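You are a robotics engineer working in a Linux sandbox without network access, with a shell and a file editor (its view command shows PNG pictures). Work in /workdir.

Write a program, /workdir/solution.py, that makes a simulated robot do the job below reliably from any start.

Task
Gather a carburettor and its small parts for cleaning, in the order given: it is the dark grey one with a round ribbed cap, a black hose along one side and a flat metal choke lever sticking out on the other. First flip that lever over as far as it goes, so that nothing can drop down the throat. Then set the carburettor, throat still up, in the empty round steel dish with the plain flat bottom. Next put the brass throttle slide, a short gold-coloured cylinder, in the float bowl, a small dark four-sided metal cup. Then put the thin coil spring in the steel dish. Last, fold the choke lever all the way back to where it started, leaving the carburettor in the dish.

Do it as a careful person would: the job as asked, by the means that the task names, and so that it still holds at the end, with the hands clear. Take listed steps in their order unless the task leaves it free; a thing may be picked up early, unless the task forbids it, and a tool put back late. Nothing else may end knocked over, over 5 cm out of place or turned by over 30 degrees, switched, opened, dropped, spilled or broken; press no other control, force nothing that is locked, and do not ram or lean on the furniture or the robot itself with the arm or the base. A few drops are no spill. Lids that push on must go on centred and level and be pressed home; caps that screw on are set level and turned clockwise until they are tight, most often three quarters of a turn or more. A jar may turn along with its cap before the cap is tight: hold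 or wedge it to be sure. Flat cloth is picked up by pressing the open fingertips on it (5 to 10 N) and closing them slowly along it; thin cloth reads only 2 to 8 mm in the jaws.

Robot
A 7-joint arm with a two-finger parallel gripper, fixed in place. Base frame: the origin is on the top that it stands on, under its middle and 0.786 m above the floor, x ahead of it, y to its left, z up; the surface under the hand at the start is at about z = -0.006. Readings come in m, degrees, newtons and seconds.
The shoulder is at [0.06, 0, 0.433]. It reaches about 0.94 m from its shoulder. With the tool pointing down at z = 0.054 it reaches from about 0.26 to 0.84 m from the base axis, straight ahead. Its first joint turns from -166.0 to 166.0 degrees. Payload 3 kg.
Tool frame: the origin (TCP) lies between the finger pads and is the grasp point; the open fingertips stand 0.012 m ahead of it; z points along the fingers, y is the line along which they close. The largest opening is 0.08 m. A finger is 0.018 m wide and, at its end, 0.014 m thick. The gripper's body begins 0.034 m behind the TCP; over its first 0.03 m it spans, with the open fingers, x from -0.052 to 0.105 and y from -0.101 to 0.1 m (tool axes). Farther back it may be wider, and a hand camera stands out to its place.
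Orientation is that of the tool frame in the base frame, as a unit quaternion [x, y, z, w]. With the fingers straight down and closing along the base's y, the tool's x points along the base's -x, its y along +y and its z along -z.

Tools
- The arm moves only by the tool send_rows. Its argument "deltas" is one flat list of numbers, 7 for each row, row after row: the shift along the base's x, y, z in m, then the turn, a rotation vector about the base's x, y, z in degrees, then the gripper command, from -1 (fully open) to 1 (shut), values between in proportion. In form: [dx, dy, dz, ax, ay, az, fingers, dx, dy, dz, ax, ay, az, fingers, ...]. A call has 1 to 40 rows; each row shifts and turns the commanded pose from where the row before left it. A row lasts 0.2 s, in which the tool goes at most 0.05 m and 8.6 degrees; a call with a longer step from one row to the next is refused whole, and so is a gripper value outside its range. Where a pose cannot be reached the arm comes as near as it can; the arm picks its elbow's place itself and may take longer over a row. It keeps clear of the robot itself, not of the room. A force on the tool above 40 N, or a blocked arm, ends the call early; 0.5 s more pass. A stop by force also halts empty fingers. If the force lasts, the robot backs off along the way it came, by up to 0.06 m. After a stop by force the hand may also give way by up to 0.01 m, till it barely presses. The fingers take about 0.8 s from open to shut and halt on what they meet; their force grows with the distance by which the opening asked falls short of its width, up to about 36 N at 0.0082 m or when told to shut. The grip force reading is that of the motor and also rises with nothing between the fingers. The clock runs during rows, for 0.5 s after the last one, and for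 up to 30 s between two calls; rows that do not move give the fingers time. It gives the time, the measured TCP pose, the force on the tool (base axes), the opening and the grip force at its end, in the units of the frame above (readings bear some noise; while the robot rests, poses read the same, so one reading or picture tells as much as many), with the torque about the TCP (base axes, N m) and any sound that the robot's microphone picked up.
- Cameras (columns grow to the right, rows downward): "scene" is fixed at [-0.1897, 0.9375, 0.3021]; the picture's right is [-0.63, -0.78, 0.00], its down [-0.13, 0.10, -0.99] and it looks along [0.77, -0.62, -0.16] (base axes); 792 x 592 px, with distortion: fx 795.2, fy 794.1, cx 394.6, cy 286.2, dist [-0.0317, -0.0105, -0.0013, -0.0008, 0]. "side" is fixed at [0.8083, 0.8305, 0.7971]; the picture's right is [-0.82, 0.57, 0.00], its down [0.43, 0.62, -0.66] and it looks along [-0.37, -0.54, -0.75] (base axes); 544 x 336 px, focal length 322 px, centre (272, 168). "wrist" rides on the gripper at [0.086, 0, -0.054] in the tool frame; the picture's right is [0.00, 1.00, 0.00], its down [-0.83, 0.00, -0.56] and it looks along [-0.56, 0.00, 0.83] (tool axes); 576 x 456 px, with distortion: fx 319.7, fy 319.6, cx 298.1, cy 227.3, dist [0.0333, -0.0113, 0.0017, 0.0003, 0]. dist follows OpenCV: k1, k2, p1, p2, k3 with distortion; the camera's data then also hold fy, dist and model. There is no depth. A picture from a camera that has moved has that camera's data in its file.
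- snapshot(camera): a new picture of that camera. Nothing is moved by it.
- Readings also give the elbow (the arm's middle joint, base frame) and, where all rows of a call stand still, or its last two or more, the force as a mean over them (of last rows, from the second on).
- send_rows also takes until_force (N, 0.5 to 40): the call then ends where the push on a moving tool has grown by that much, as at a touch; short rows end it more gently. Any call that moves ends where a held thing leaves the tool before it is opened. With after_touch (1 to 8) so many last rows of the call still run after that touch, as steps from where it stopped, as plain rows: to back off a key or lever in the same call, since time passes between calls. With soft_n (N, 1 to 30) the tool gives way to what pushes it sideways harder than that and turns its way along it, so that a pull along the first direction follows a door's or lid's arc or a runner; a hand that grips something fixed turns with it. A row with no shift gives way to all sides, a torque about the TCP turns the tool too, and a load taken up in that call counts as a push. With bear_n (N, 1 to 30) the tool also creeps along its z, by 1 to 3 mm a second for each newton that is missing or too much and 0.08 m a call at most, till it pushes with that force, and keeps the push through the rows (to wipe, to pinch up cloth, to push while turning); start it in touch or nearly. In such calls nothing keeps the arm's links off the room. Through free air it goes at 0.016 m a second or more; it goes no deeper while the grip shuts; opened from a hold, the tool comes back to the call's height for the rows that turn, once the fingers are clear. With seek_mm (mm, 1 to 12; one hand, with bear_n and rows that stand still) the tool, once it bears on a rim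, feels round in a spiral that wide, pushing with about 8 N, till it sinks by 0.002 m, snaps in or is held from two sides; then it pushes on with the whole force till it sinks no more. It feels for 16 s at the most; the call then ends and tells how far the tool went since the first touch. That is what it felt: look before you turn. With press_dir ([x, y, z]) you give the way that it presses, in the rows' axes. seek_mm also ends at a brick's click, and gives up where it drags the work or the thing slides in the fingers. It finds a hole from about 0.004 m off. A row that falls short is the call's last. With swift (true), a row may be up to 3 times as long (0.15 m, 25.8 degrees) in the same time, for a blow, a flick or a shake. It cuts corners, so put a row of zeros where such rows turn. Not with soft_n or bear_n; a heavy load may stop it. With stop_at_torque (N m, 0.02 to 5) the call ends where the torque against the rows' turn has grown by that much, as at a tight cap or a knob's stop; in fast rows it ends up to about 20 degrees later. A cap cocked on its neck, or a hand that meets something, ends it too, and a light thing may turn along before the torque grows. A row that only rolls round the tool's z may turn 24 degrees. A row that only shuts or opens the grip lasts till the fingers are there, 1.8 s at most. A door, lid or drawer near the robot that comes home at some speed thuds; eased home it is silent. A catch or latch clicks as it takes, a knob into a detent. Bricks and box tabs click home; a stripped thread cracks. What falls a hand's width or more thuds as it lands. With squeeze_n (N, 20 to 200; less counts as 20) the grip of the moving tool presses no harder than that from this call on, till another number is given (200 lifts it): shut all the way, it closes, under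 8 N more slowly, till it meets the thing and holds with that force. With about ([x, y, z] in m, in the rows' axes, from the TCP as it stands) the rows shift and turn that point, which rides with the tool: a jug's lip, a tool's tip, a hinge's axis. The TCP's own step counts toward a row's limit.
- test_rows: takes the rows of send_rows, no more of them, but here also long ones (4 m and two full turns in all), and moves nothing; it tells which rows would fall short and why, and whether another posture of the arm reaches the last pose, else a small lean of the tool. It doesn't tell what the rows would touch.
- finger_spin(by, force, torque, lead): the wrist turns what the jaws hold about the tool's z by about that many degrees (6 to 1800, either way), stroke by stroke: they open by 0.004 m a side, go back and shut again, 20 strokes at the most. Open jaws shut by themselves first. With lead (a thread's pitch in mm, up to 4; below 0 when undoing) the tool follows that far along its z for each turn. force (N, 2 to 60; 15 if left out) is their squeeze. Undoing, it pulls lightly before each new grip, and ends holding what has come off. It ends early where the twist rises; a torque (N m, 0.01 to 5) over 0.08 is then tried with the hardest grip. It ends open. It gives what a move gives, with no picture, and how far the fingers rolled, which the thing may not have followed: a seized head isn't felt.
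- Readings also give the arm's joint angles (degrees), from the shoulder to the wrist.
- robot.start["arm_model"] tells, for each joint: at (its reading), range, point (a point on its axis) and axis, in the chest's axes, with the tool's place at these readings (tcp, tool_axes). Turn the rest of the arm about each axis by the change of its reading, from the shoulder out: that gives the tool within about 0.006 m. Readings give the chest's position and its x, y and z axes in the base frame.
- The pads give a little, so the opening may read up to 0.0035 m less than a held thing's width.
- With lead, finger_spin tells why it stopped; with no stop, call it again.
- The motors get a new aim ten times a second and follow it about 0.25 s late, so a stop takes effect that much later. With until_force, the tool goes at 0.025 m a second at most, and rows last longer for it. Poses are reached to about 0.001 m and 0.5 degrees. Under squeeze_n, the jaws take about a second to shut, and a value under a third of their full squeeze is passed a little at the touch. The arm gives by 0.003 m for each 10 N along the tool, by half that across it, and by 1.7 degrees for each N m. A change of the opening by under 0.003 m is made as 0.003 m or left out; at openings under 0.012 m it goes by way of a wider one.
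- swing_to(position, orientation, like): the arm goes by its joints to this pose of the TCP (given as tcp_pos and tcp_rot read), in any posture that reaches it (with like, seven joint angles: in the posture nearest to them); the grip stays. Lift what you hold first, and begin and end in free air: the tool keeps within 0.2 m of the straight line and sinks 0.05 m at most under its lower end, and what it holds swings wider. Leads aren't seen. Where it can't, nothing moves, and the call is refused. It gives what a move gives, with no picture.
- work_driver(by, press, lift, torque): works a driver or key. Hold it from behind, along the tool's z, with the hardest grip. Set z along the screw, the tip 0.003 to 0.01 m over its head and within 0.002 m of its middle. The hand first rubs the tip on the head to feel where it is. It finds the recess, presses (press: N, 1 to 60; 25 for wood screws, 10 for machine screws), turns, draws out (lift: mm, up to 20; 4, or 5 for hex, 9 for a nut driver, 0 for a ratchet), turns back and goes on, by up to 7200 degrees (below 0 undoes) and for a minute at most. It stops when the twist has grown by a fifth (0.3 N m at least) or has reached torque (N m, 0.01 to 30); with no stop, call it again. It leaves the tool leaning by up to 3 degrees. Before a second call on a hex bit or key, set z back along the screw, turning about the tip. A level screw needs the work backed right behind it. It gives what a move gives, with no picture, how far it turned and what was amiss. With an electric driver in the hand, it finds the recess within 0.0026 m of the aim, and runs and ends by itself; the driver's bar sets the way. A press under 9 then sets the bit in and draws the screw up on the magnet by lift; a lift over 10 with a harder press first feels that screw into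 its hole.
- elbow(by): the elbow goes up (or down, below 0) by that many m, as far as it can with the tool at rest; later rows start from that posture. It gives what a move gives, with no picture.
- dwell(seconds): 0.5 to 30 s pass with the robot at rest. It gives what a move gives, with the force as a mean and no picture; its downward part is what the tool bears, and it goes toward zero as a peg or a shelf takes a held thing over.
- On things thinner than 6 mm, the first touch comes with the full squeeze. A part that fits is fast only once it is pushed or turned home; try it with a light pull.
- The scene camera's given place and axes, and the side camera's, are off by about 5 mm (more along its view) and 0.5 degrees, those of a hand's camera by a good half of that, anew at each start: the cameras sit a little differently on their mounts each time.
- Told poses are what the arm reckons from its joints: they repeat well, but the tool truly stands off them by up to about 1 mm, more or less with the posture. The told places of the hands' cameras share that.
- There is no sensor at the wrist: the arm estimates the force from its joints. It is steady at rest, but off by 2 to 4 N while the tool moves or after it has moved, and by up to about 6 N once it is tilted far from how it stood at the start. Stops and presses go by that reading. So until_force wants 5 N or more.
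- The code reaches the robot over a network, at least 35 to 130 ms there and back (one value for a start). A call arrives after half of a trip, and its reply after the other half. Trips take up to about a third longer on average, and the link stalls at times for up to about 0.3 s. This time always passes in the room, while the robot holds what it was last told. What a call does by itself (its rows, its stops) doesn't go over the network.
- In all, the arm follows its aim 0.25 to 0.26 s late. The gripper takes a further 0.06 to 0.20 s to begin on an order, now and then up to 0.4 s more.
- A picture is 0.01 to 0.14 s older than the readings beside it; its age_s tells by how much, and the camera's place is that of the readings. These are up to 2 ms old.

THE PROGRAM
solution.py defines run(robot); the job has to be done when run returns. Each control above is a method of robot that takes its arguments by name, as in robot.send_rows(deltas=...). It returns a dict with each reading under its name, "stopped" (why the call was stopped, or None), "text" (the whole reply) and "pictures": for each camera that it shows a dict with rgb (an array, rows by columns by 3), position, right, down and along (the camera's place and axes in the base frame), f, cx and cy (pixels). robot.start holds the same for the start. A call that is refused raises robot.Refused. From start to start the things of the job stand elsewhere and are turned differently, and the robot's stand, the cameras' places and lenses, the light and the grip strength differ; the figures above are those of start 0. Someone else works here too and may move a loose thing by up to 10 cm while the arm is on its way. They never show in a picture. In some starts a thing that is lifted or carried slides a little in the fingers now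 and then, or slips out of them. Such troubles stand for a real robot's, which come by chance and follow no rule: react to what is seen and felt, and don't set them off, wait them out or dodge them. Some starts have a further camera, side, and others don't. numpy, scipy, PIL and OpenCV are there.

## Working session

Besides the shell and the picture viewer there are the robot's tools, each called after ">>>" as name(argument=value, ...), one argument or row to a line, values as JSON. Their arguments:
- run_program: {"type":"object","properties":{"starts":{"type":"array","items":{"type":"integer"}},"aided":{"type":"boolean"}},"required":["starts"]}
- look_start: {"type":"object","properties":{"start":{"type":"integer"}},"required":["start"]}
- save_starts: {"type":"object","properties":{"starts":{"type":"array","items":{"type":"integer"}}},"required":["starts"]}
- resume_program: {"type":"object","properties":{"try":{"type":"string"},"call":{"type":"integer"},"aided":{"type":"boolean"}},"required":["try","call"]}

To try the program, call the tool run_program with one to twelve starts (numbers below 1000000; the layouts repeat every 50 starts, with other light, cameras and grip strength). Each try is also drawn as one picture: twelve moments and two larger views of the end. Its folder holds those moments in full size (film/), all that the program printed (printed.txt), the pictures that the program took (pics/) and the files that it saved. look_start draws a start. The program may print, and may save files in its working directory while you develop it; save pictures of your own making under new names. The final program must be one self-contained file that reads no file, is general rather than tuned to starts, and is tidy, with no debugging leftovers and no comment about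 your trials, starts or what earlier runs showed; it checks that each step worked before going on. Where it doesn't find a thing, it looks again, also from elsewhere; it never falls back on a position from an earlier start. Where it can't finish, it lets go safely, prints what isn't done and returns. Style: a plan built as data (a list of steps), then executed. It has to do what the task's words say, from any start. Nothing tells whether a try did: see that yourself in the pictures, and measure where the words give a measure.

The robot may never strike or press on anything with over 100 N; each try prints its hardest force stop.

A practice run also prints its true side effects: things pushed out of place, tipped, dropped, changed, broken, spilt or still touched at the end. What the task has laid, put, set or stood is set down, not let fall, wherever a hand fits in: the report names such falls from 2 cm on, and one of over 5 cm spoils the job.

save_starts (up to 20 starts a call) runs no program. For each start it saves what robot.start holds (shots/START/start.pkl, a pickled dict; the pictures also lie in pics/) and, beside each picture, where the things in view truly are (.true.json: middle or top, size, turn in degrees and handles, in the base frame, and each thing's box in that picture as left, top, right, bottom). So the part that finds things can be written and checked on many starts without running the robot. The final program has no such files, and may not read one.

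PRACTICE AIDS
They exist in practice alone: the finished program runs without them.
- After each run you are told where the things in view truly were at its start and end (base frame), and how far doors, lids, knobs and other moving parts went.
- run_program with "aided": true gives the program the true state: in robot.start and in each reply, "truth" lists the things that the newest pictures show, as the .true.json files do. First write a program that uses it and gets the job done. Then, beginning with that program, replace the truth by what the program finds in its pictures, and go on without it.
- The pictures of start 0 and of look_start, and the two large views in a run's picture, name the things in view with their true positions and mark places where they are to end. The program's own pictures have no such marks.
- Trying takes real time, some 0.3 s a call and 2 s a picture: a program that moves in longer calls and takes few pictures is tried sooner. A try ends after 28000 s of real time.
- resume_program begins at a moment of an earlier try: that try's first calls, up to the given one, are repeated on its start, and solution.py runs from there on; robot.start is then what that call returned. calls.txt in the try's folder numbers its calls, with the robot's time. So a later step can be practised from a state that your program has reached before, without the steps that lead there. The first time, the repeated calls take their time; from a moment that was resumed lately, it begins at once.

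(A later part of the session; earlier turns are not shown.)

View /workdir/runs/012_start13/film.png

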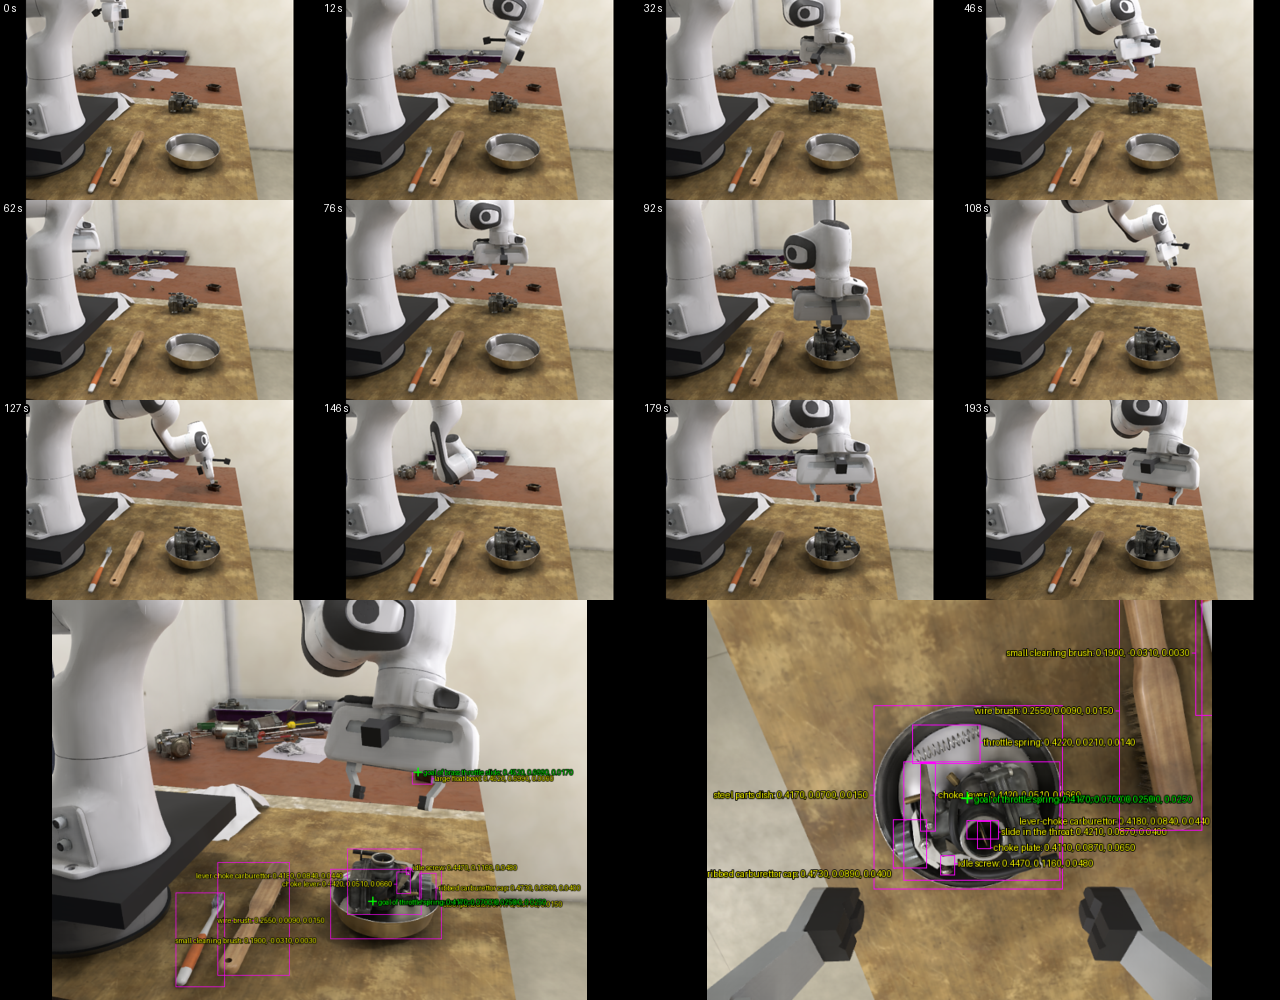

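>>> run_program(
  starts=[14,15,16,17,18,19,20,21,22,23,24,25],
  aided=true,
)

```text
start 14: the program ran to its end; ended at 350 s after 256 calls; force stops 5, the hardest at 226 N; side effects: none; picture: runs/013_start14/film.png
truly, at the start (base frame, m): choke lever middle [0.336, 0.353, 0.052], turned to 0.0 degrees (shut 0.0, open 50.0); lever-choke carburettor middle [0.314, 0.387, 0.031], turned 91.0 degrees; steel parts dish middle [0.403, 0.086, 0.016], turned 109.0 degrees; brass throttle slide middle [0.298, 0.746, 0.003], turned 76.0 degrees; large float bowl middle [0.461, 0.532, 0.007], turned -148.0 degrees; throttle spring middle [0.107, 0.66, 0.0], turned -76.0 degrees; wire brush middle [0.234, -0.014, 0.015], turned 94.0 degrees; ribbed carburettor cap middle [0.37, 0.39, 0.027], turned 91.0 degrees; idle screw middle [0.345, 0.418, 0.035], turned to 0.0 degrees (shut 0.0, open 720.0)
truly, at the end (base frame, m): choke lever middle [0.447, 0.071, 0.066], turned to 50.0 degrees (shut 0.0, open 50.0); lever-choke carburettor middle [0.401, 0.093, 0.045], turned 103.0 degrees; steel parts dish middle [0.403, 0.086, 0.016], turned 109.0 degrees; brass throttle slide middle [0.298, 0.746, 0.003], turned 76.0 degrees; large float bowl middle [0.461, 0.532, 0.007], turned -148.0 degrees; throttle spring middle [0.107, 0.66, 0.0], turned -76.0 degrees; idle screw middle [0.425, 0.13, 0.049], turned to 0.0 degrees (shut 0.0, open 720.0); ribbed carburettor cap middle [0.455, 0.108, 0.041], turned 103.0 degrees; paper offcut middle [0.067, 0.429, 0.019], its own corners [[0.105, 0.382, 0.011], [0.073, 0.477, -0.005], [0.049, 0.465, 0.015], [0.042, 0.389, 0.052]], 100% lying open
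truly, parts that move: choke lever turns from 0 (shut) to 50 (open) degrees: 0 at the start, 0 to 50 on the way, 50 at the end; idle screw turns from 0 (shut) to 720 (open) degrees: 0 at the start, 0 to 0 on the way, 0 at the end; choke plate turns from 0 (shut) to 85 (open) degrees: 0 at the start, 0 to 85 on the way, 85 at the end; slide in the throat slides from 0 (shut) to 1 (open) mm: 0 at the start, 0 to 0 on the way, 0 at the end; top tool chest drawer slides from 0 (shut) to 375 (open) mm: 0 at the start, 0 to 0 on the way, 0 at the end; second tool chest drawer slides from 0 (shut) to 375 (open) mm: 0 at the start, 0 to 0 on the way, 0 at the end
put the throttle slide in the float bowl: a move was stopped (stopped in row 6: the force on the tool passed its limit at 205 N (the readings are from after the stop); the commanded pose is now the measured one)
put the throttle slide in the float bowl: a move was stopped (stopped in row 1: the force on the tool passed its limit at 213 N (the readings are from after the stop); the commanded pose is now the measured one)
put the throttle slide in the float bowl: a move was stopped (stopped in row 2: the force on the tool passed its limit at 186 N (the readings are from after the stop); the commanded pose is now the measured one)
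put the throttle slide in the float bowl: a move was stopped (stopped in row 1: the force on the tool passed its limit at 142 N (the readings are from after the stop); the commanded pose is now the measured one)
put the throttle slide in the float bowl: a move was stopped (stopped in row 1: the force on the tool passed its limit at 226 N (the readings are from after the stop); the commanded pose is now the measured one)
Not done: put the throttle slide in the float bowl; put the spring in the steel dish; fold the choke lever back

start 15: the program ran to its end; ended at 194 s after 165 calls; force stops 0; side effects: none; picture: runs/013_start15/film.png
truly, at the start (base frame, m): choke lever middle [0.464, 0.372, 0.051], turned to 0.0 degrees (shut 0.0, open 50.0); lever-choke carburettor middle [0.456, 0.332, 0.03], turned -134.0 degrees; steel parts dish middle [0.525, 0.512, 0.015], turned -151.0 degrees; brass throttle slide middle [0.651, 0.275, 0.003], turned 30.0 degrees; large float bowl middle [0.245, 0.273, 0.006], turned 125.0 degrees; throttle spring middle [0.561, -0.167, 0.0], turned 61.0 degrees; ribbed carburettor cap middle [0.414, 0.369, 0.026], turned -134.0 degrees; idle screw middle [0.413, 0.332, 0.034], turned to 0.0 degrees (shut 0.0, open 720.0)
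truly, at the end (base frame, m): choke lever middle [0.523, 0.543, 0.065], turned to 0.0 degrees (shut 0.0, open 50.0); lever-choke carburettor middle [0.515, 0.503, 0.044], turned -132.0 degrees; steel parts dish middle [0.525, 0.512, 0.015], turned -151.0 degrees; brass throttle slide middle [0.245, 0.275, 0.006], turned 124.0 degrees; large float bowl middle [0.246, 0.274, 0.006], turned 125.0 degrees; throttle spring middle [0.561, -0.167, 0.0], turned 61.0 degrees; choke plate middle [0.518, 0.496, 0.065], turned to 0.0 degrees (shut 0.0, open 85.0); slide in the throat middle [0.511, 0.503, 0.04], slid to -0.0 (shut 0.0, open 0.001); idle screw middle [0.472, 0.502, 0.048], turned to 0.0 degrees (shut 0.0, open 720.0); ribbed carburettor cap middle [0.473, 0.539, 0.04], turned -132.0 degrees; wire brush middle [0.794, 0.562, 0.014], turned -131.0 degrees; small cleaning brush middle [0.869, 0.546, 0.003], turned -126.0 degrees; paper offcut middle [0.603, 0.129, 0.018], its own corners [[0.609, 0.189, 0.01], [0.566, 0.099, -0.006], [0.591, 0.091, 0.014], [0.649, 0.14, 0.052]], 100% lying open; white wrapping paper middle [0.725, 0.182, 0.014], its own corners [[0.723, 0.278, -0.006], [0.62, 0.201, 0.001], [0.703, 0.09, 0.036], [0.833, 0.184, 0.001]], 100% lying open; clutch pulley middle [0.666, 0.12, 0.016], turned -134.0 degrees
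truly, parts that move: choke lever turns from 0 (shut) to 50 (open) degrees: 0 at the start, 0 to 50 on the way, 0 at the end; idle screw turns from 0 (shut) to 720 (open) degrees: 0 at the start, 0 to 0 on the way, 0 at the end; choke plate turns from 0 (shut) to 85 (open) degrees: 0 at the start, 0 to 85 on the way, 0 at the end; slide in the throat slides from 0 (shut) to 1 (open) mm: 0 at the start, 0 to 0 on the way, -0 at the end
put the spring in the steel dish: the spring is nowhere to be seen
All steps are done.

start 16: the program ran to its end; ended at 153 s after 122 calls; force stops 0; side effects: none; picture: runs/013_start16/film.png
truly, at the start (base frame, m): choke lever middle [0.466, -0.046, 0.049], turned to 0.0 degrees (shut 0.0, open 50.0); lever-choke carburettor middle [0.48, -0.008, 0.028], turned 38.0 degrees; steel parts dish middle [0.375, -0.088, 0.013], turned 36.0 degrees; brass throttle slide middle [0.681, 0.309, 0.001], turned -120.0 degrees; large float bowl middle [0.682, 0.032, 0.004], turned -123.0 degrees; throttle spring middle [0.37, 0.411, -0.002], turned 74.0 degrees; paper offcut middle [0.363, 0.214, 0.016], its own corners [[0.348, 0.155, 0.008], [0.404, 0.238, -0.008], [0.38, 0.25, 0.012], [0.316, 0.21, 0.05]], 100% lying open; clutch pulley middle [0.302, 0.231, 0.014], turned 38.0 degrees; white wrapping paper middle [0.234, 0.178, 0.012], its own corners [[0.223, 0.084, -0.008], [0.336, 0.145, -0.001], [0.269, 0.266, 0.034], [0.127, 0.192, -0.001]], 100% lying open; steel pulley bush middle [0.149, 0.352, 0.012], turned 38.0 degrees; variator ramp plate middle [0.155, 0.291, -0.001], turned 46.0 degrees; black roller weight middle [0.096, 0.294, -0.001], turned 118.0 degrees; variator pulley middle [0.103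, 0.414, 0.006], turned 50.0 degrees; idle screw middle [0.523, -0.014, 0.032], turned to 0.0 degrees (shut 0.0, open 720.0); clear plastic wrapper middle [0.057, 0.34, 0.011], its own corners [[0.04, 0.26, -0.002], [0.129, 0.333, -0.008], [0.034, 0.438, 0.0], [-0.015, 0.351, 0.017]], 100% lying open; crumpled tissue middle [0.673, 0.509, 0.001]
truly, at the end (base frame, m): choke lever middle [0.371, -0.117, 0.063], turned to 0.0 degrees (shut 0.0, open 50.0); lever-choke carburettor middle [0.384, -0.079, 0.042], turned 40.0 degrees; steel parts dish middle [0.374, -0.087, 0.013], turned 35.0 degrees; brass throttle slide middle [0.683, 0.031, 0.004], turned -122.0 degrees; large float bowl middle [0.682, 0.032, 0.004], turned -123.0 degrees; throttle spring middle [0.346, -0.117, 0.011], turned -43.0 degrees; choke plate middle [0.382, -0.071, 0.063], turned to 0.0 degrees (shut 0.0, open 85.0); idle screw middle [0.427, -0.084, 0.046], turned to 0.0 degrees (shut 0.0, open 720.0); slide in the throat middle [0.388, -0.079, 0.038], slid to 0.0 (shut 0.0, open 0.001); ribbed carburettor cap middle [0.421, -0.121, 0.038], turned 40.0 degrees; wire brush middle [0.113, -0.188, 0.012], turned 41.0 degrees; paper offcut middle [0.363, 0.214, 0.016], its own corners [[0.348, 0.155, 0.008], [0.404, 0.238, -0.008], [0.38, 0.25, 0.012], [0.316, 0.21, 0.05]], 100% lying open; white wrapping paper middle [0.234, 0.178, 0.012], its own corners [[0.223, 0.084, -0.008], [0.336, 0.145, -0.001], [0.269, 0.266, 0.034], [0.127, 0.192, -0.001]], 100% lying open; clutch pulley middle [0.302, 0.231, 0.014], turned 38.0 degrees; small cleaning brush middle [0.041, -0.162, 0.001], turned 46.0 degrees
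truly, parts that move: choke lever turns from 0 (shut) to 50 (open) degrees: 0 at the start, 0 to 50 on the way, 0 at the end; idle screw turns from 0 (shut) to 720 (open) degrees: 0 at the start, 0 to 0 on the way, 0 at the end; choke plate turns from 0 (shut) to 85 (open) degrees: 0 at the start, 0 to 85 on the way, 0 at the end; slide in the throat slides from 0 (shut) to 1 (open) mm: 0 at the start, 0 to 0 on the way, 0 at the end; throttle drum turns from 0 (shut) to 75 (open) degrees: -0 at the start, -0 to -0 on the way, -0 at the end
All steps are done.

start 17: the program ran to its end; ended at 171 s after 137 calls; force stops 0; side effects: none; picture: runs/013_start17/film.png
truly, at the start (base frame, m): choke lever middle [0.314, 0.383, 0.053], turned to 0.0 degrees (shut 0.0, open 50.0); lever-choke carburettor middle [0.291, 0.416, 0.031], turned 93.0 degrees; steel parts dish middle [0.402, 0.017, 0.016], turned 35.0 degrees; brass throttle slide middle [0.349, 0.64, 0.004], turned -46.0 degrees; large float bowl middle [0.43, 0.688, 0.007], turned 83.0 degrees; throttle spring middle [0.213, 0.494, 0.001], turned -50.0 degrees; choke plate middle [0.284, 0.42, 0.052], turned to 0.0 degrees (shut 0.0, open 85.0); idle screw middle [0.321, 0.448, 0.035], turned to 0.0 degrees (shut 0.0, open 720.0); slide in the throat middle [0.294, 0.419, 0.027], slid to 0.0 (shut 0.0, open 0.001); ribbed carburettor cap middle [0.347, 0.421, 0.027], turned 93.0 degrees; paper offcut middle [0.043, 0.448, 0.019], its own corners [[0.082, 0.402, 0.012], [0.046, 0.496, -0.004], [0.023, 0.483, 0.015], [0.019, 0.407, 0.053]], 100% lying open; clutch pulley middle [-0.007, 0.408, 0.017], turned 93.0 degrees; white wrapping paper middle [-0.002, 0.323, 0.015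], its own corners [[0.069, 0.259, -0.004], [0.083, 0.386, 0.002], [-0.054, 0.401, 0.037], [-0.075, 0.242, 0.002]], 100% lying open
truly, at the end (base frame, m): choke lever middle [0.425, -0.002, 0.067], turned to 0.0 degrees (shut 0.0, open 50.0); lever-choke carburettor middle [0.4, 0.03, 0.045], turned 96.0 degrees; steel parts dish middle [0.4, 0.017, 0.016], turned 32.0 degrees; brass throttle slide middle [0.43, 0.687, 0.007], turned 57.0 degrees; large float bowl middle [0.427, 0.689, 0.007], turned 83.0 degrees; throttle spring middle [0.41, -0.03, 0.015], turned -167.0 degrees; choke plate middle [0.393, 0.034, 0.066], turned to 0.0 degrees (shut 0.0, open 85.0); idle screw middle [0.429, 0.063, 0.049], turned to 0.0 degrees (shut 0.0, open 720.0); slide in the throat middle [0.403, 0.034, 0.041], slid to 0.0 (shut 0.0, open 0.001); ribbed carburettor cap middle [0.456, 0.038, 0.041], turned 96.0 degrees; wire brush middle [0.227, 0.012, 0.016], turned 96.0 degrees; small cleaning brush middle [0.165, -0.031, 0.004], turned 101.0 degrees
truly, parts that move: choke lever turns from 0 (shut) to 50 (open) degrees: 0 at the start, 0 to 50 on the way, 0 at the end; choke plate turns from 0 (shut) to 85 (open) degrees: 0 at the start, 0 to 85 on the way, 0 at the end; idle screw turns from 0 (shut) to 720 (open) degrees: 0 at the start, 0 to 0 on the way, 0 at the end; slide in the throat slides from 0 (shut) to 1 (open) mm: 0 at the start, 0 to 0 on the way, 0 at the end
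All steps are done.

start 18: the program ran to its end; ended at 168 s after 128 calls; force stops 0; side effects: none; picture: runs/013_start18/film.png
truly, at the start (base frame, m): choke lever middle [0.317, 0.373, 0.048], turned to 0.0 degrees (shut 0.0, open 50.0); lever-choke carburettor middle [0.293, 0.406, 0.027], turned 94.0 degrees; steel parts dish middle [0.473, 0.072, 0.012], turned 99.0 degrees; brass throttle slide middle [0.174, 0.711, -0.001], turned 26.0 degrees; large float bowl middle [0.233, 0.636, 0.003], turned -31.0 degrees; throttle spring middle [0.201, 0.44, -0.004], turned -72.0 degrees; wire brush middle [0.234, 0.001, 0.011], turned 97.0 degrees; ribbed carburettor cap middle [0.349, 0.411, 0.023], turned 94.0 degrees; idle screw middle [0.323, 0.438, 0.031], turned to 0.0 degrees (shut 0.0, open 720.0)
truly, at the end (base frame, m): choke lever middle [0.496, 0.052, 0.062], turned to 0.0 degrees (shut 0.0, open 50.0); lever-choke carburettor middle [0.471, 0.084, 0.041], turned 95.0 degrees; steel parts dish middle [0.472, 0.072, 0.012], turned 97.0 degrees; brass throttle slide middle [0.234, 0.636, 0.003], turned -30.0 degrees; large float bowl middle [0.233, 0.636, 0.003], turned -31.0 degrees; throttle spring middle [0.481, 0.032, 0.01], turned -167.0 degrees; choke plate middle [0.464, 0.088, 0.062], turned to 0.0 degrees (shut 0.0, open 85.0); idle screw middle [0.5, 0.117, 0.045], turned to 0.0 degrees (shut 0.0, open 720.0); slide in the throat middle [0.474, 0.088, 0.037], slid to 0.0 (shut 0.0, open 0.001); ribbed carburettor cap middle [0.527, 0.092, 0.037], turned 95.0 degrees; wire brush middle [0.234, 0.001, 0.011], turned 97.0 degrees; small cleaning brush middle [0.172, -0.043, -0.001], turned 102.0 degrees
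truly, parts that move: choke lever turns from 0 (shut) to 50 (open) degrees: 0 at the start, 0 to 50 on the way, 0 at the end; idle screw turns from 0 (shut) to 720 (open) degrees: 0 at the start, 0 to 0 on the way, 0 at the end; choke plate turns from 0 (shut) to 85 (open) degrees: 0 at the start, 0 to 85 on the way, 0 at the end; slide in the throat slides from 0 (shut) to 1 (open) mm: 0 at the start, 0 to 0 on the way, 0 at the end
All steps are done.

start 19: the program ran to its end; ended at 217 s after 191 calls; force stops 0; side effects: none; picture: runs/013_start19/film.png
truly, at the start (base frame, m): choke lever middle [0.352, 0.32, 0.049], turned to 0.0 degrees (shut 0.0, open 50.0); lever-choke carburettor middle [0.33, 0.354, 0.028], turned 91.0 degrees; steel parts dish middle [0.427, 0.18, 0.013], turned 138.0 degrees; brass throttle slide middle [0.169, 0.331, 0.0], turned -117.0 degrees; large float bowl middle [0.359, 0.696, 0.004], turned 91.0 degrees; throttle spring middle [0.02, 0.613, -0.003], turned 61.0 degrees; ribbed carburettor cap middle [0.386, 0.357, 0.024], turned 91.0 degrees; idle screw middle [0.36, 0.384, 0.032], turned to 0.0 degrees (shut 0.0, open 720.0); wire brush middle [0.253, -0.048, 0.012], turned 94.0 degrees; small cleaning brush middle [0.189, -0.089, 0.0], turned 99.0 degrees; paper offcut middle [0.083, 0.394, 0.016], its own corners [[0.121, 0.346, 0.008], [0.088, 0.441, -0.008], [0.064, 0.429, 0.012], [0.057, 0.353, 0.049]], 100% lying open; white wrapping paper middle [0.033, 0.27, 0.012], its own corners [[0.103, 0.204, -0.008], [0.121, 0.331, -0.002], [-0.016, 0.35, 0.033], [-0.041, 0.192, -0.002]], 100% lying open
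truly, at the end (base frame, m): choke lever middle [0.451, 0.16, 0.063], turned to 0.0 degrees (shut 0.0, open 50.0); lever-choke carburettor middle [0.427, 0.193, 0.042], turned 94.0 degrees; steel parts dish middle [0.427, 0.18, 0.013], turned 137.0 degrees; brass throttle slide middle [0.361, 0.693, 0.003], turned -89.0 degrees; large float bowl middle [0.359, 0.696, 0.004], turned 91.0 degrees; throttle spring middle [0.437, 0.132, 0.011], turned 12.0 degrees; choke plate middle [0.42, 0.197, 0.063], turned to 0.0 degrees (shut 0.0, open 85.0); idle screw middle [0.456, 0.225, 0.046], turned to 0.0 degrees (shut 0.0, open 720.0); slide in the throat middle [0.43, 0.197, 0.038], slid to 0.0 (shut 0.0, open 0.001); ribbed carburettor cap middle [0.482, 0.199, 0.038], turned 94.0 degrees; wire brush middle [0.253, -0.048, 0.012], turned 94.0 degrees; small cleaning brush middle [0.189, -0.089, 0.0], turned 99.0 degrees; paper offcut middle [0.083, 0.394, 0.016], its own corners [[0.121, 0.346, 0.008], [0.088, 0.441, -0.008], [0.064, 0.429, 0.012], [0.057, 0.353, 0.049]], 100% lying open; white wrapping paper middle [0.033, 0.27, 0.012], its own corners [[0.103, 0.204, -0.008], [0.121, 0.331, -0.002], [-0.016, 0.35, 0.033], [-0.041, 0.192, -0.002]], 100% lying open
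truly, parts that move: choke lever turns from 0 (shut) to 50 (open) degrees: 0 at the start, 0 to 50 on the way, 0 at the end; idle screw turns from 0 (shut) to 720 (open) degrees: 0 at the start, 0 to 0 on the way, 0 at the end; choke plate turns from 0 (shut) to 85 (open) degrees: 0 at the start, 0 to 85 on the way, 0 at the end; slide in the throat slides from 0 (shut) to 1 (open) mm: 0 at the start, 0 to 0 on the way, 0 at the end
All steps are done.

start 20: the program ran to its end; ended at 148 s after 128 calls; force stops 0; side effects: none; picture: runs/013_start20/film.png
truly, at the start (base frame, m): choke lever middle [0.415, 0.367, 0.052], turned to 0.0 degrees (shut 0.0, open 50.0); lever-choke carburettor middle [0.407, 0.327, 0.03], turned -133.0 degrees; steel parts dish middle [0.512, 0.452, 0.015], turned 54.0 degrees; brass throttle slide middle [0.423, 0.021, 0.003], turned -175.0 degrees; large float bowl middle [0.33, 0.276, 0.006], turned -31.0 degrees; throttle spring middle [0.303, 0.038, 0.0], turned 54.0 degrees; choke plate middle [0.409, 0.319, 0.051], turned to 0.0 degrees (shut 0.0, open 85.0); paper offcut middle [0.555, 0.125, 0.018], its own corners [[0.561, 0.186, 0.011], [0.518, 0.095, -0.005], [0.544, 0.087, 0.014], [0.602, 0.137, 0.052]], 100% lying open; clutch pulley middle [0.619, 0.117, 0.016], turned -133.0 degrees; white wrapping paper middle [0.677, 0.18, 0.014], its own corners [[0.674, 0.275, -0.005], [0.572, 0.198, 0.001], [0.656, 0.088, 0.036], [0.785, 0.183, 0.001]], 100% lying open; idle screw middle [0.363, 0.327, 0.034], turned to 0.0 degrees (shut 0.0, open 720.0); ribbed carburettor cap middle [0.365, 0.364, 0.026], turned -133.0 degrees; variator ramp plate middle [0.773, 0.08, 0.001], turned -125.0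 degrees; steel pulley bush middle [0.788, 0.02, 0.014], turned -133.0 degrees; black roller weight middle [0.831, 0.086, 0.001], turned -53.0 degrees
truly, at the end (base frame, m): choke lever middle [0.512, 0.482, 0.066], turned to 0.0 degrees (shut 0.0, open 50.0); lever-choke carburettor middle [0.505, 0.442, 0.044], turned -133.0 degrees; steel parts dish middle [0.512, 0.451, 0.015], turned 53.0 degrees; brass throttle slide middle [0.331, 0.278, 0.006], turned 149.0 degrees; large float bowl middle [0.33, 0.276, 0.006], turned -31.0 degrees; throttle spring middle [0.537, 0.492, 0.014], turned 151.0 degrees; choke plate middle [0.507, 0.435, 0.065], turned to 0.0 degrees (shut 0.0, open 85.0); slide in the throat middle [0.5, 0.442, 0.04], slid to -0.0 (shut 0.0, open 0.001); idle screw middle [0.461, 0.442, 0.048], turned to 0.0 degrees (shut 0.0, open 720.0); ribbed carburettor cap middle [0.462, 0.479, 0.04], turned -133.0 degrees; wire brush middle [0.743, 0.56, 0.015], turned -130.0 degrees; white wrapping paper middle [0.677, 0.18, 0.014], its own corners [[0.674, 0.275, -0.005], [0.572, 0.198, 0.001], [0.656, 0.088, 0.036], [0.785, 0.183, 0.001]], 100% lying open; paper offcut middle [0.555, 0.125, 0.018], its own corners [[0.561, 0.186, 0.011], [0.518, 0.095, -0.005], [0.544, 0.087, 0.014], [0.602, 0.137, 0.052]], 100% lying open; small cleaning brush middle [0.817, 0.545, 0.003], turned -125.0 degrees; clutch pulley middle [0.619, 0.117, 0.016], turned -133.0 degrees
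truly, parts that move: choke lever turns from 0 (shut) to 50 (open) degrees: 0 at the start, 0 to 50 on the way, 0 at the end; choke plate turns from 0 (shut) to 85 (open) degrees: 0 at the start, 0 to 85 on the way, 0 at the end; idle screw turns from 0 (shut) to 720 (open) degrees: 0 at the start, 0 to 0 on the way, 0 at the end; slide in the throat slides from 0 (shut) to 1 (open) mm: 0 at the start, 0 to 0 on the way, -0 at the end
All steps are done.

start 21: the program ran to its end; ended at 165 s after 141 calls; force stops 0; side effects: none; picture: runs/013_start21/film.png
truly, at the start (base frame, m): choke lever middle [0.465, 0.332, 0.049], turned to 0.0 degrees (shut 0.0, open 50.0); lever-choke carburettor middle [0.452, 0.294, 0.028], turned -140.0 degrees; steel parts dish middle [0.523, 0.508, 0.013], turned 173.0 degrees; brass throttle slide middle [0.49, 0.022, 0.001], turned 60.0 degrees; large float bowl middle [0.241, 0.35, 0.004], turned 64.0 degrees; throttle spring middle [0.61, -0.042, -0.002], turned -52.0 degrees; ribbed carburettor cap middle [0.415, 0.335, 0.024], turned -140.0 degrees; choke plate middle [0.454, 0.286, 0.049], turned to 0.0 degrees (shut 0.0, open 85.0); idle screw middle [0.409, 0.299, 0.032], turned to 0.0 degrees (shut 0.0, open 720.0)
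truly, at the end (base frame, m): choke lever middle [0.525, 0.537, 0.063], turned to 0.0 degrees (shut 0.0, open 50.0); lever-choke carburettor middle [0.514, 0.498, 0.042], turned -139.0 degrees; steel parts dish middle [0.524, 0.507, 0.013], turned 171.0 degrees; brass throttle slide middle [0.241, 0.351, 0.004], turned 65.0 degrees; large float bowl middle [0.241, 0.35, 0.004], turned 64.0 degrees; throttle spring middle [0.55, 0.543, 0.011], turned 145.0 degrees; choke plate middle [0.515, 0.491, 0.063], turned to 0.0 degrees (shut 0.0, open 85.0); slide in the throat middle [0.509, 0.499, 0.038], slid to 0.0 (shut 0.0, open 0.001); idle screw middle [0.471, 0.502, 0.046], turned to 0.0 degrees (shut 0.0, open 720.0); ribbed carburettor cap middle [0.475, 0.539, 0.038], turned -139.0 degrees; wire brush middle [0.813, 0.486, 0.012], turned -137.0 degrees
truly, parts that move: choke lever turns from 0 (shut) to 50 (open) degrees: 0 at the start, 0 to 50 on the way, 0 at the end; choke plate turns from 0 (shut) to 85 (open) degrees: 0 at the start, 0 to 85 on the way, 0 at the end; idle screw turns from 0 (shut) to 720 (open) degrees: 0 at the start, 0 to 0 on the way, 0 at the end; slide in the throat slides from 0 (shut) to 1 (open) mm: 0 at the start, 0 to 0 on the way, 0 at the end
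All steps are done.

start 22: the program ran to its end; ended at 170 s after 146 calls; force stops 0; side effects: none; picture: runs/013_start22/film.png
truly, at the start (base frame, m): choke lever middle [0.349, 0.377, 0.05], turned to 0.0 degrees (shut 0.0, open 50.0); lever-choke carburettor middle [0.327, 0.412, 0.028], turned 91.0 degrees; steel parts dish middle [0.48, 0.298, 0.013], turned 9.0 degrees; brass throttle slide middle [0.033, 0.596, 0.001], turned 82.0 degrees; large float bowl middle [0.295, 0.719, 0.004], turned 45.0 degrees; throttle spring middle [0.329, 0.541, -0.002], turned 4.0 degrees; choke plate middle [0.32, 0.415, 0.049], turned to 0.0 degrees (shut 0.0, open 85.0); slide in the throat middle [0.33, 0.415, 0.024], slid to 0.0 (shut 0.0, open 0.001); ribbed carburettor cap middle [0.383, 0.415, 0.024], turned 91.0 degrees; idle screw middle [0.358, 0.442, 0.032], turned to 0.0 degrees (shut 0.0, open 720.0); wire brush middle [0.249, 0.01, 0.012], turned 94.0 degrees; paper offcut middle [0.08, 0.452, 0.016], its own corners [[0.118, 0.405, 0.009], [0.085, 0.5, -0.008], [0.062, 0.488, 0.012], [0.055, 0.412, 0.05]], 100% lying open; white wrapping paper middle [0.031, 0.328, 0.012], its own corners [[0.1, 0.262, -0.008], [0.119, 0.389, -0.001], [-0.018, 0.409, 0.034], [-0.044, 0.251, -0.001]], 100% lying open
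truly, at the end (base frame, m): choke lever middle [0.503, 0.278, 0.064], turned to 0.0 degrees (shut 0.0, open 50.0); lever-choke carburettor middle [0.48, 0.311, 0.042], turned 92.0 degrees; steel parts dish middle [0.48, 0.298, 0.013], turned 8.0 degrees; brass throttle slide middle [0.295, 0.719, 0.004], turned 45.0 degrees; large float bowl middle [0.295, 0.719, 0.004], turned 45.0 degrees; throttle spring middle [0.49, 0.253, 0.011], turned 12.0 degrees; choke plate middle [0.473, 0.315, 0.063], turned to 0.0 degrees (shut 0.0, open 85.0); idle screw middle [0.51, 0.342, 0.046], turned to 0.0 degrees (shut 0.0, open 720.0); slide in the throat middle [0.483, 0.315, 0.038], slid to 0.0 (shut 0.0, open 0.001); ribbed carburettor cap middle [0.536, 0.315, 0.038], turned 92.0 degrees; wire brush middle [0.249, 0.01, 0.012], turned 94.0 degrees; paper offcut middle [0.08, 0.452, 0.016], its own corners [[0.118, 0.405, 0.009], [0.085, 0.5, -0.008], [0.062, 0.488, 0.012], [0.055, 0.412, 0.05]], 100% lying open
truly, parts that move: choke lever turns from 0 (shut) to 50 (open) degrees: 0 at the start, 0 to 50 on the way, 0 at the end; choke plate turns from 0 (shut) to 85 (open) degrees: 0 at the start, 0 to 85 on the way, 0 at the end; slide in the throat slides from 0 (shut) to 1 (open) mm: 0 at the start, 0 to 0 on the way, 0 at the end; idle screw turns from 0 (shut) to 720 (open) degrees: 0 at the start, 0 to 0 on the way, 0 at the end
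All steps are done.

start 23: the program ran to its end; ended at 271 s after 232 calls; force stops 0; side effects: none; picture: runs/013_start23/film.png
truly, at the start (base frame, m): choke lever middle [0.339, 0.324, 0.057], turned to 0.0 degrees (shut 0.0, open 50.0); lever-choke carburettor middle [0.319, 0.359, 0.036], turned 88.0 degrees; steel parts dish middle [0.458, 0.161, 0.021], turned 114.0 degrees; brass throttle slide middle [0.219, 0.633, 0.008], turned -165.0 degrees; large float bowl middle [0.492, 0.689, 0.012], turned 172.0 degrees; throttle spring middle [0.025, 0.638, 0.005], turned -79.0 degrees; choke plate middle [0.313, 0.363, 0.057], turned to 0.0 degrees (shut 0.0, open 85.0); ribbed carburettor cap middle [0.375, 0.359, 0.032], turned 88.0 degrees; idle screw middle [0.352, 0.388, 0.04], turned to 0.0 degrees (shut 0.0, open 720.0); wire brush middle [0.22, -0.038, 0.02], turned 91.0 degrees
truly, at the end (base frame, m): choke lever middle [0.48, 0.14, 0.071], turned to 0.0 degrees (shut 0.0, open 50.0); lever-choke carburettor middle [0.459, 0.174, 0.05], turned 90.0 degrees; steel parts dish middle [0.458, 0.161, 0.021], turned 114.0 degrees; brass throttle slide middle [0.493, 0.686, 0.011], turned 12.0 degrees; large float bowl middle [0.492, 0.689, 0.012], turned 172.0 degrees; throttle spring middle [0.465, 0.126, 0.019], turned 13.0 degrees; choke plate middle [0.452, 0.178, 0.071], turned to 0.0 degrees (shut 0.0, open 85.0); idle screw middle [0.49, 0.204, 0.054], turned to 0.0 degrees (shut 0.0, open 720.0); slide in the throat middle [0.462, 0.177, 0.046], slid to -0.0 (shut 0.0, open 0.001); ribbed carburettor cap middle [0.515, 0.176, 0.046], turned 90.0 degrees; wire brush middle [0.22, -0.038, 0.02], turned 91.0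 degrees; small cleaning brush middle [0.154, -0.075, 0.008], turned 96.0 degrees
truly, parts that move: choke lever turns from 0 (shut) to 50 (open) degrees: 0 at the start, 0 to 50 on the way, 0 at the end; choke plate turns from 0 (shut) to 85 (open) degrees: 0 at the start, 0 to 85 on the way, 0 at the end; idle screw turns from 0 (shut) to 720 (open) degrees: 0 at the start, 0 to 0 on the way, 0 at the end; slide in the throat slides from 0 (shut) to 1 (open) mm: 0 at the start, 0 to 0 on the way, -0 at the end; throttle drum turns from 0 (shut) to 75 (open) degrees: -0 at the start, -0 to -0 on the way, -0 at the end
All steps are done.

start 24: the program ran to its end; ended at 183 s after 141 calls; force stops 0; side effects: none; picture: runs/013_start24/film.png
truly, at the start (base frame, m): choke lever middle [0.35, 0.38, 0.049], turned to 0.0 degrees (shut 0.0, open 50.0); lever-choke carburettor middle [0.328, 0.414, 0.028], turned 90.0 degrees; steel parts dish middle [0.398, 0.034, 0.013], turned 59.0 degrees; brass throttle slide middle [0.3, 0.724, 0.0], turned -169.0 degrees; large float bowl middle [0.331, 0.515, 0.004], turned -35.0 degrees; throttle spring middle [-0.018, 0.709, -0.003], turned -110.0 degrees; choke plate middle [0.322, 0.418, 0.049], turned to 0.0 degrees (shut 0.0, open 85.0); ribbed carburettor cap middle [0.384, 0.416, 0.024], turned 90.0 degrees; slide in the throat middle [0.332, 0.417, 0.024], slid to 0.0 (shut 0.0, open 0.001); idle screw middle [0.36, 0.444, 0.032], turned to 0.0 degrees (shut 0.0, open 720.0); paper offcut middle [0.083, 0.461, 0.015], its own corners [[0.12, 0.412, 0.008], [0.089, 0.508, -0.008], [0.065, 0.496, 0.011], [0.056, 0.421, 0.049]], 100% lying open; wire brush middle [0.242, 0.015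, 0.012], turned 93.0 degrees; white wrapping paper middle [0.03, 0.338, 0.012], its own corners [[0.098, 0.27, -0.008], [0.12, 0.397, -0.002], [-0.017, 0.419, 0.033], [-0.047, 0.262, -0.002]], 100% lying open; clutch pulley middle [0.031, 0.423, 0.013], turned 90.0 degrees
truly, at the end (base frame, m): choke lever middle [0.421, 0.013, 0.063], turned to 0.0 degrees (shut 0.0, open 50.0); lever-choke carburettor middle [0.398, 0.047, 0.042], turned 91.0 degrees; steel parts dish middle [0.398, 0.034, 0.013], turned 59.0 degrees; brass throttle slide middle [0.331, 0.515, 0.003], turned 146.0 degrees; large float bowl middle [0.331, 0.515, 0.004], turned -35.0 degrees; throttle spring middle [0.406, -0.014, 0.011], turned 10.0 degrees; choke plate middle [0.392, 0.051, 0.063], turned to 0.0 degrees (shut 0.0, open 85.0); idle screw middle [0.429, 0.078, 0.046], turned to 0.0 degrees (shut 0.0, open 720.0); slide in the throat middle [0.402, 0.051, 0.038], slid to -0.0 (shut 0.0, open 0.001); ribbed carburettor cap middle [0.454, 0.051, 0.038], turned 91.0 degrees; wire brush middle [0.242, 0.015, 0.012], turned 93.0 degrees; small cleaning brush middle [0.177, -0.025, 0.0], turned 98.0 degrees
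truly, parts that move: choke lever turns from 0 (shut) to 50 (open) degrees: 0 at the start, 0 to 50 on the way, 0 at the end; choke plate turns from 0 (shut) to 85 (open) degrees: 0 at the start, 0 to 85 on the way, 0 at the end; slide in the throat slides from 0 (shut) to 1 (open) mm: 0 at the start, 0 to 0 on the way, -0 at the end; idle screw turns from 0 (shut) to 720 (open) degrees: 0 at the start, 0 to 0 on the way, 0 at the end
All steps are done.

start 25: the program ran to its end; ended at 152 s after 131 calls; force stops 0; side effects: none; picture: runs/013_start25/film.png
truly, at the start (base frame, m): choke lever middle [0.331, 0.331, 0.052], turned to 0.0 degrees (shut 0.0, open 50.0); lever-choke carburettor middle [0.309, 0.365, 0.031], turned 90.0 degrees; steel parts dish middle [0.315, 0.218, 0.016], turned -18.0 degrees; brass throttle slide middle [0.11, 0.686, 0.003], turned -180.0 degrees; large float bowl middle [0.488, 0.498, 0.007], turned 120.0 degrees; throttle spring middle [0.194, 0.732, 0.0], turned -5.0 degrees; choke plate middle [0.303, 0.369, 0.052], turned to 0.0 degrees (shut 0.0, open 85.0); idle screw middle [0.341, 0.396, 0.035], turned to 0.0 degrees (shut 0.0, open 720.0); ribbed carburettor cap middle [0.365, 0.368, 0.027], turned 90.0 degrees; slide in the throat middle [0.313, 0.369, 0.027], slid to 0.0 (shut 0.0, open 0.001); paper offcut middle [0.063, 0.41, 0.019], its own corners [[0.101, 0.362, 0.011], [0.069, 0.457, -0.005], [0.045, 0.445, 0.015], [0.037, 0.369, 0.052]], 100% lying open; white wrapping paper middle [0.012, 0.286, 0.015], its own corners [[0.08, 0.219, -0.005], [0.101, 0.346, 0.001], [-0.036, 0.368, 0.036], [-0.064, 0.21, 0.001]], 100% lying open; wire brush middle [0.226, -0.035, 0.015],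 turned 93.0 degrees; clutch pulley middle [0.012, 0.372, 0.016], turned 90.0 degrees
truly, at the end (base frame, m): choke lever middle [0.337, 0.195, 0.066], turned to 0.0 degrees (shut 0.0, open 50.0); lever-choke carburettor middle [0.315, 0.229, 0.045], turned 92.0 degrees; steel parts dish middle [0.315, 0.217, 0.016], turned -19.0 degrees; brass throttle slide middle [0.486, 0.498, 0.006], turned -60.0 degrees; large float bowl middle [0.488, 0.498, 0.007], turned 120.0 degrees; throttle spring middle [0.322, 0.169, 0.014], turned -172.0 degrees; choke plate middle [0.308, 0.233, 0.066], turned to 0.0 degrees (shut 0.0, open 85.0); idle screw middle [0.345, 0.26, 0.049], turned to 0.0 degrees (shut 0.0, open 720.0); slide in the throat middle [0.318, 0.232, 0.041], slid to 0.0 (shut 0.0, open 0.001); ribbed carburettor cap middle [0.371, 0.233, 0.041], turned 92.0 degrees; wire brush middle [0.226, -0.035, 0.015], turned 93.0 degrees; paper offcut middle [0.063, 0.41, 0.019], its own corners [[0.101, 0.362, 0.011], [0.069, 0.457, -0.005], [0.045, 0.445, 0.015], [0.037, 0.369, 0.052]], 100% lying open; white wrapping paper middle [0.012, 0.286, 0.015], its own corners [[0.08, 0.219, -0.005], [0.101, 0.346, 0.001], [-0.036, 0.368, 0.036], [-0.064, 0.21, 0.001]], 100% lying open; clutch pulley middle [0.012, 0.372, 0.016], turned 90.0 degrees; small cleaning brush middle [0.161, -0.075, 0.003], turned 98.0 degrees
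truly, parts that move: choke lever turns from 0 (shut) to 50 (open) degrees: 0 at the start, 0 to 50 on the way, 0 at the end; choke plate turns from 0 (shut) to 85 (open) degrees: 0 at the start, 0 to 85 on the way, 0 at the end; idle screw turns from 0 (shut) to 720 (open) degrees: 0 at the start, 0 to 0 on the way, 0 at the end; slide in the throat slides from 0 (shut) to 1 (open) mm: 0 at the start, 0 to 0 on the way, 0 at the end
All steps are done.
```

```bash
cd /workdir && python3 dev/digest.py 013 | cut -c1-170; grep -n -A32 "STEP put the throttle" runs/013_start14/log.txt | cut -c1-200
```

```text
14 surv 21 carbur 1.25 dish 1.61 bowl 1.47 slide 0.5 slide4 0.54
      falselead slide 0.97 p20
      slide 0.8 err 672.7 p21
      slide 0.61 err 739.3 p22
      slide 0.66 err 946.2 p38
      slide 0.69 err 947.1 p39
      slide 0.55 err 639.4 p40
      slide 0.63 err 584.3 p41
      slide 0.79 err 1040.9 p42
      slide 0.7 err 987.4 p43
      slide 0.53 err 575.5 p44
      slide 0.54 err 534.4 p45
      slide 0.65 err 952.4 p46
      slide 0.7 err 951.8 p47
      slide 0.72 err 761.7 p48
      slide 0.73 err 761.4 p49
      slide 0.5 err 396.0 p50
      slide 0.53 err 392.6 p51
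      slide 0.67 err 267.9 p52
      slide 0.61 err 276.6 p53
      slide 0.72 err 680.2 p54
      slide 0.57 err 766.2 p55
      slide 0.75 err 795.6 p56
      slide 0.75 err 795.8 p57
      slide 0.63 err 649.6 p58
      slide 0.62 err 578.1 p59
      slide 0.66 err 515.6 p60
      slide 0.55 err 547.5 p61
      slide 0.7 err 515.1 p62
      slide 0.71 err 514.8 p63
      slide 1.04 err 1018.2 p64
      PRINT put the throttle slide in the float bowl: a move was stopped (stopped in row 6: the force on the tool passed its limit at 205 N (the readings are from after t
      slide4 0.55 err 277.8 p65
      PRINT put the throttle slide in the float bowl: a move was stopped (stopped in row 1: the force on the tool passed its limit at 213 N (the readings are from after t
      slide4 0.54 err 278.1 p67
      PRINT put the throttle slide in the float bowl: a move was stopped (stopped in row 2: the force on the tool passed its limit at 186 N (the readings are from after t
      slide4 0.56 err 278.7 p69
      PRINT put the throttle slide in the float bowl: a move was stopped (stopped in row 1: the force on the tool passed its limit at 142 N (the readings are from after t
      slide4 0.55 err 279.5 p71
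      PRINT put the throttle slide in the float bowl: a move was stopped (stopped in row 1: the force on the tool passed its limit at 226 N (the readings are from after t
      slide4 0.54 err 279.1 p73
      PRINT Not done: put the throttle slide in the float bowl; put the spring in the steel dish; fold the choke lever back
15 surv 15 carbur 1.23 dish 1.41 bowl 1.11 slide 1.29 slide4 1.49 spring 0.33 spring14 0.53
      dish 1.43 err 4.4 p10
      spring 0.39 err 422.1 p34
      spring 0.44 err 422.6 p35
      spring 0.53 err 283.4 p36
      spring 0.49 err 285.5 p37
      spring 0.33 err 388.3 p38
      spring 0.4 err 343.9 p39
      PRINT put the spring in the steel dish: the spring is nowhere to be seen
      spring14 0.53 err 720.3 p40
      spring14 0.69 err 708.6 p41
16 surv 2 carbur 1.26 dish 1.19 bowl 0.91 slide 1.65 slide3 1.55 spring 2.09 spring14 1.19
17 surv 7 carbur 1.26 dish 1.28 bowl 1.32 slide 1.57 slide4 1.68 spring 0.95 spring14 1.15
      spring 0.95 err 4.9 p25
      spring 1.15 err 5.0 p25
      spring 1.75 err 5.1 p25
18 surv 4 carbur 1.24 dish 1.21 bowl 1.39 slide 1.6 slide3 1.58 spring 1.0 spring14 0.94
19 surv 25 carbur 1.25 dish 1.15 bowl 1.32 slide 1.24 slide3 1.55 spring 2.02 spring14 1.2
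      slide 1.24 err 5.4 p19
20 surv 4 carbur 1.24 dish 1.23 bowl 1.35 slide 1.51 slide4 1.71 spring 2.13 spring14 1.47
21 surv 8 carbur 1.25 dish 1.22 bowl 1.4 slide 1.2 slide3 1.62 spring 1.28 spring14 1.3
22 surv 10 carbur 1.23 dish 1.03 bowl 1.26 slide 1.63 slide3 1.67 spring 1.46 spring14 1.2
23 surv 38 carbur 1.2 dish 1.28 bowl 1.4 slide 1.59 slide4 1.65 spring 2.35 spring14 0.91
24 surv 8 carbur 1.22 dish 1.29 bowl 1.08 slide 1.19 slide3 1.73 spring 2.16 spring14 1.17
      slide 1.41 err 3.8 p22
      spring 2.16 err 6.8 p26
25 surv 5 carbur 1.2 dish 1.11 bowl 1.1 slide 1.46 slide4 1.49 spring 1.43 spring14 1.1
87:STEP put the throttle slide in the float bowl bench -0.0057 [ 2.3  2.5  1.4  1.5 -3.4  1.3]
88-    see float bowl z-0 1.13 [0.4595 0.5325] 31.4 err 1.5
89-    see float bowl z-0 1.18 [0.4608 0.5319] 31.4 err 0.3
90-    see float bowl z-0 1.33 [0.4606 0.5315] 31.7 err 0.6
91-t88.8 n14  [0.4567, 0.5463, 0.1194] ypr 103 22 0 F[0.2, -0.2, -1.3] o0.08  
92-  pic 18 inspect_bowl
93-    see float bowl z0 1.54 [0.4616 0.5323] 32.0 err 0.7
94-t93.8 n9  [0.3841, 0.4073, 0.2003] ypr 51 20 -0 F[0.5, 0.0, -2.1] o0.08  
95-  pic 19 survey
96-t97.0 n10  [0.3884, 0.0886, 0.2005] ypr 15 25 0 F[0.6, 0.7, -0.5] o0.08  
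97-  pic 20 survey
98-    see throttle slide z-0 0.97 [0.3698 0.0727] 104.7 err 677.1
99-t98.7 n3  [0.3844, 0.0768, 0.1192] ypr 15 22 -0 F[-0.9, 1.3, -0.5] o0.08  
100-  pic 21 inspect_slide
101-    see throttle slide z0 0.80 [0.3711 0.0773] 104.4 err 672.7
102-t102.7 n15  [0.3636, 0.0867, 0.1203] ypr 115 22 -0 F[-0.7, -1.4, -0.7] o0.08  
103-  pic 22 inspect_slide
104-    see throttle slide z0 0.61 [0.265  0.0074] 85.6 err 739.3
105-t106.6 n15  [0.5617, 0.1363, 0.2004] ypr 15 20 -0 F[-1.0, 0.4, -1.8] o0.08  
106-  pic 23 survey
107-t108.7 n5  [0.7153, 0.1782, 0.2] ypr 15 5 0 F[-0.8, -1.0, -1.7] o0.08  
108-  pic 24 survey
109-t111.8 n9  [0.5582, 0.4638, 0.2003] ypr 43 5 -0 F[-0.8, -1.2, -0.9] o0.08  
110-  pic 25 survey
111-t115.3 n12  [0.1717, 0.3205, 0.1993] ypr 71 25 -0 F[-0.9, 1.9, -2.2] o0.08  
112-  pic 26 survey
113-t119.8 n16  [0.3183, -0.22, 0.1996] ypr -40 25 0 F[0.2, 0.3, -0.9] o0.08  
114-  pic 27 survey
115-t122.4 n7  [0.5451, -0.1876, 0.2008] ypr -21 20 -0 F[0.5, -0.8, -2.7] o0.08  
116-  pic 28 survey
117-t124.7 n6  [0.7239, -0.1483, 0.1996] ypr -13 5 0 F[-2.1, -0.5, -1.6] o0.08  
118-  pic 29 survey
119-t127.1 n6  [0.5792, -0.0277, 0.2004] ypr -3 20 0 F[0.1, -0.1, -2.4] o0.08  
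```

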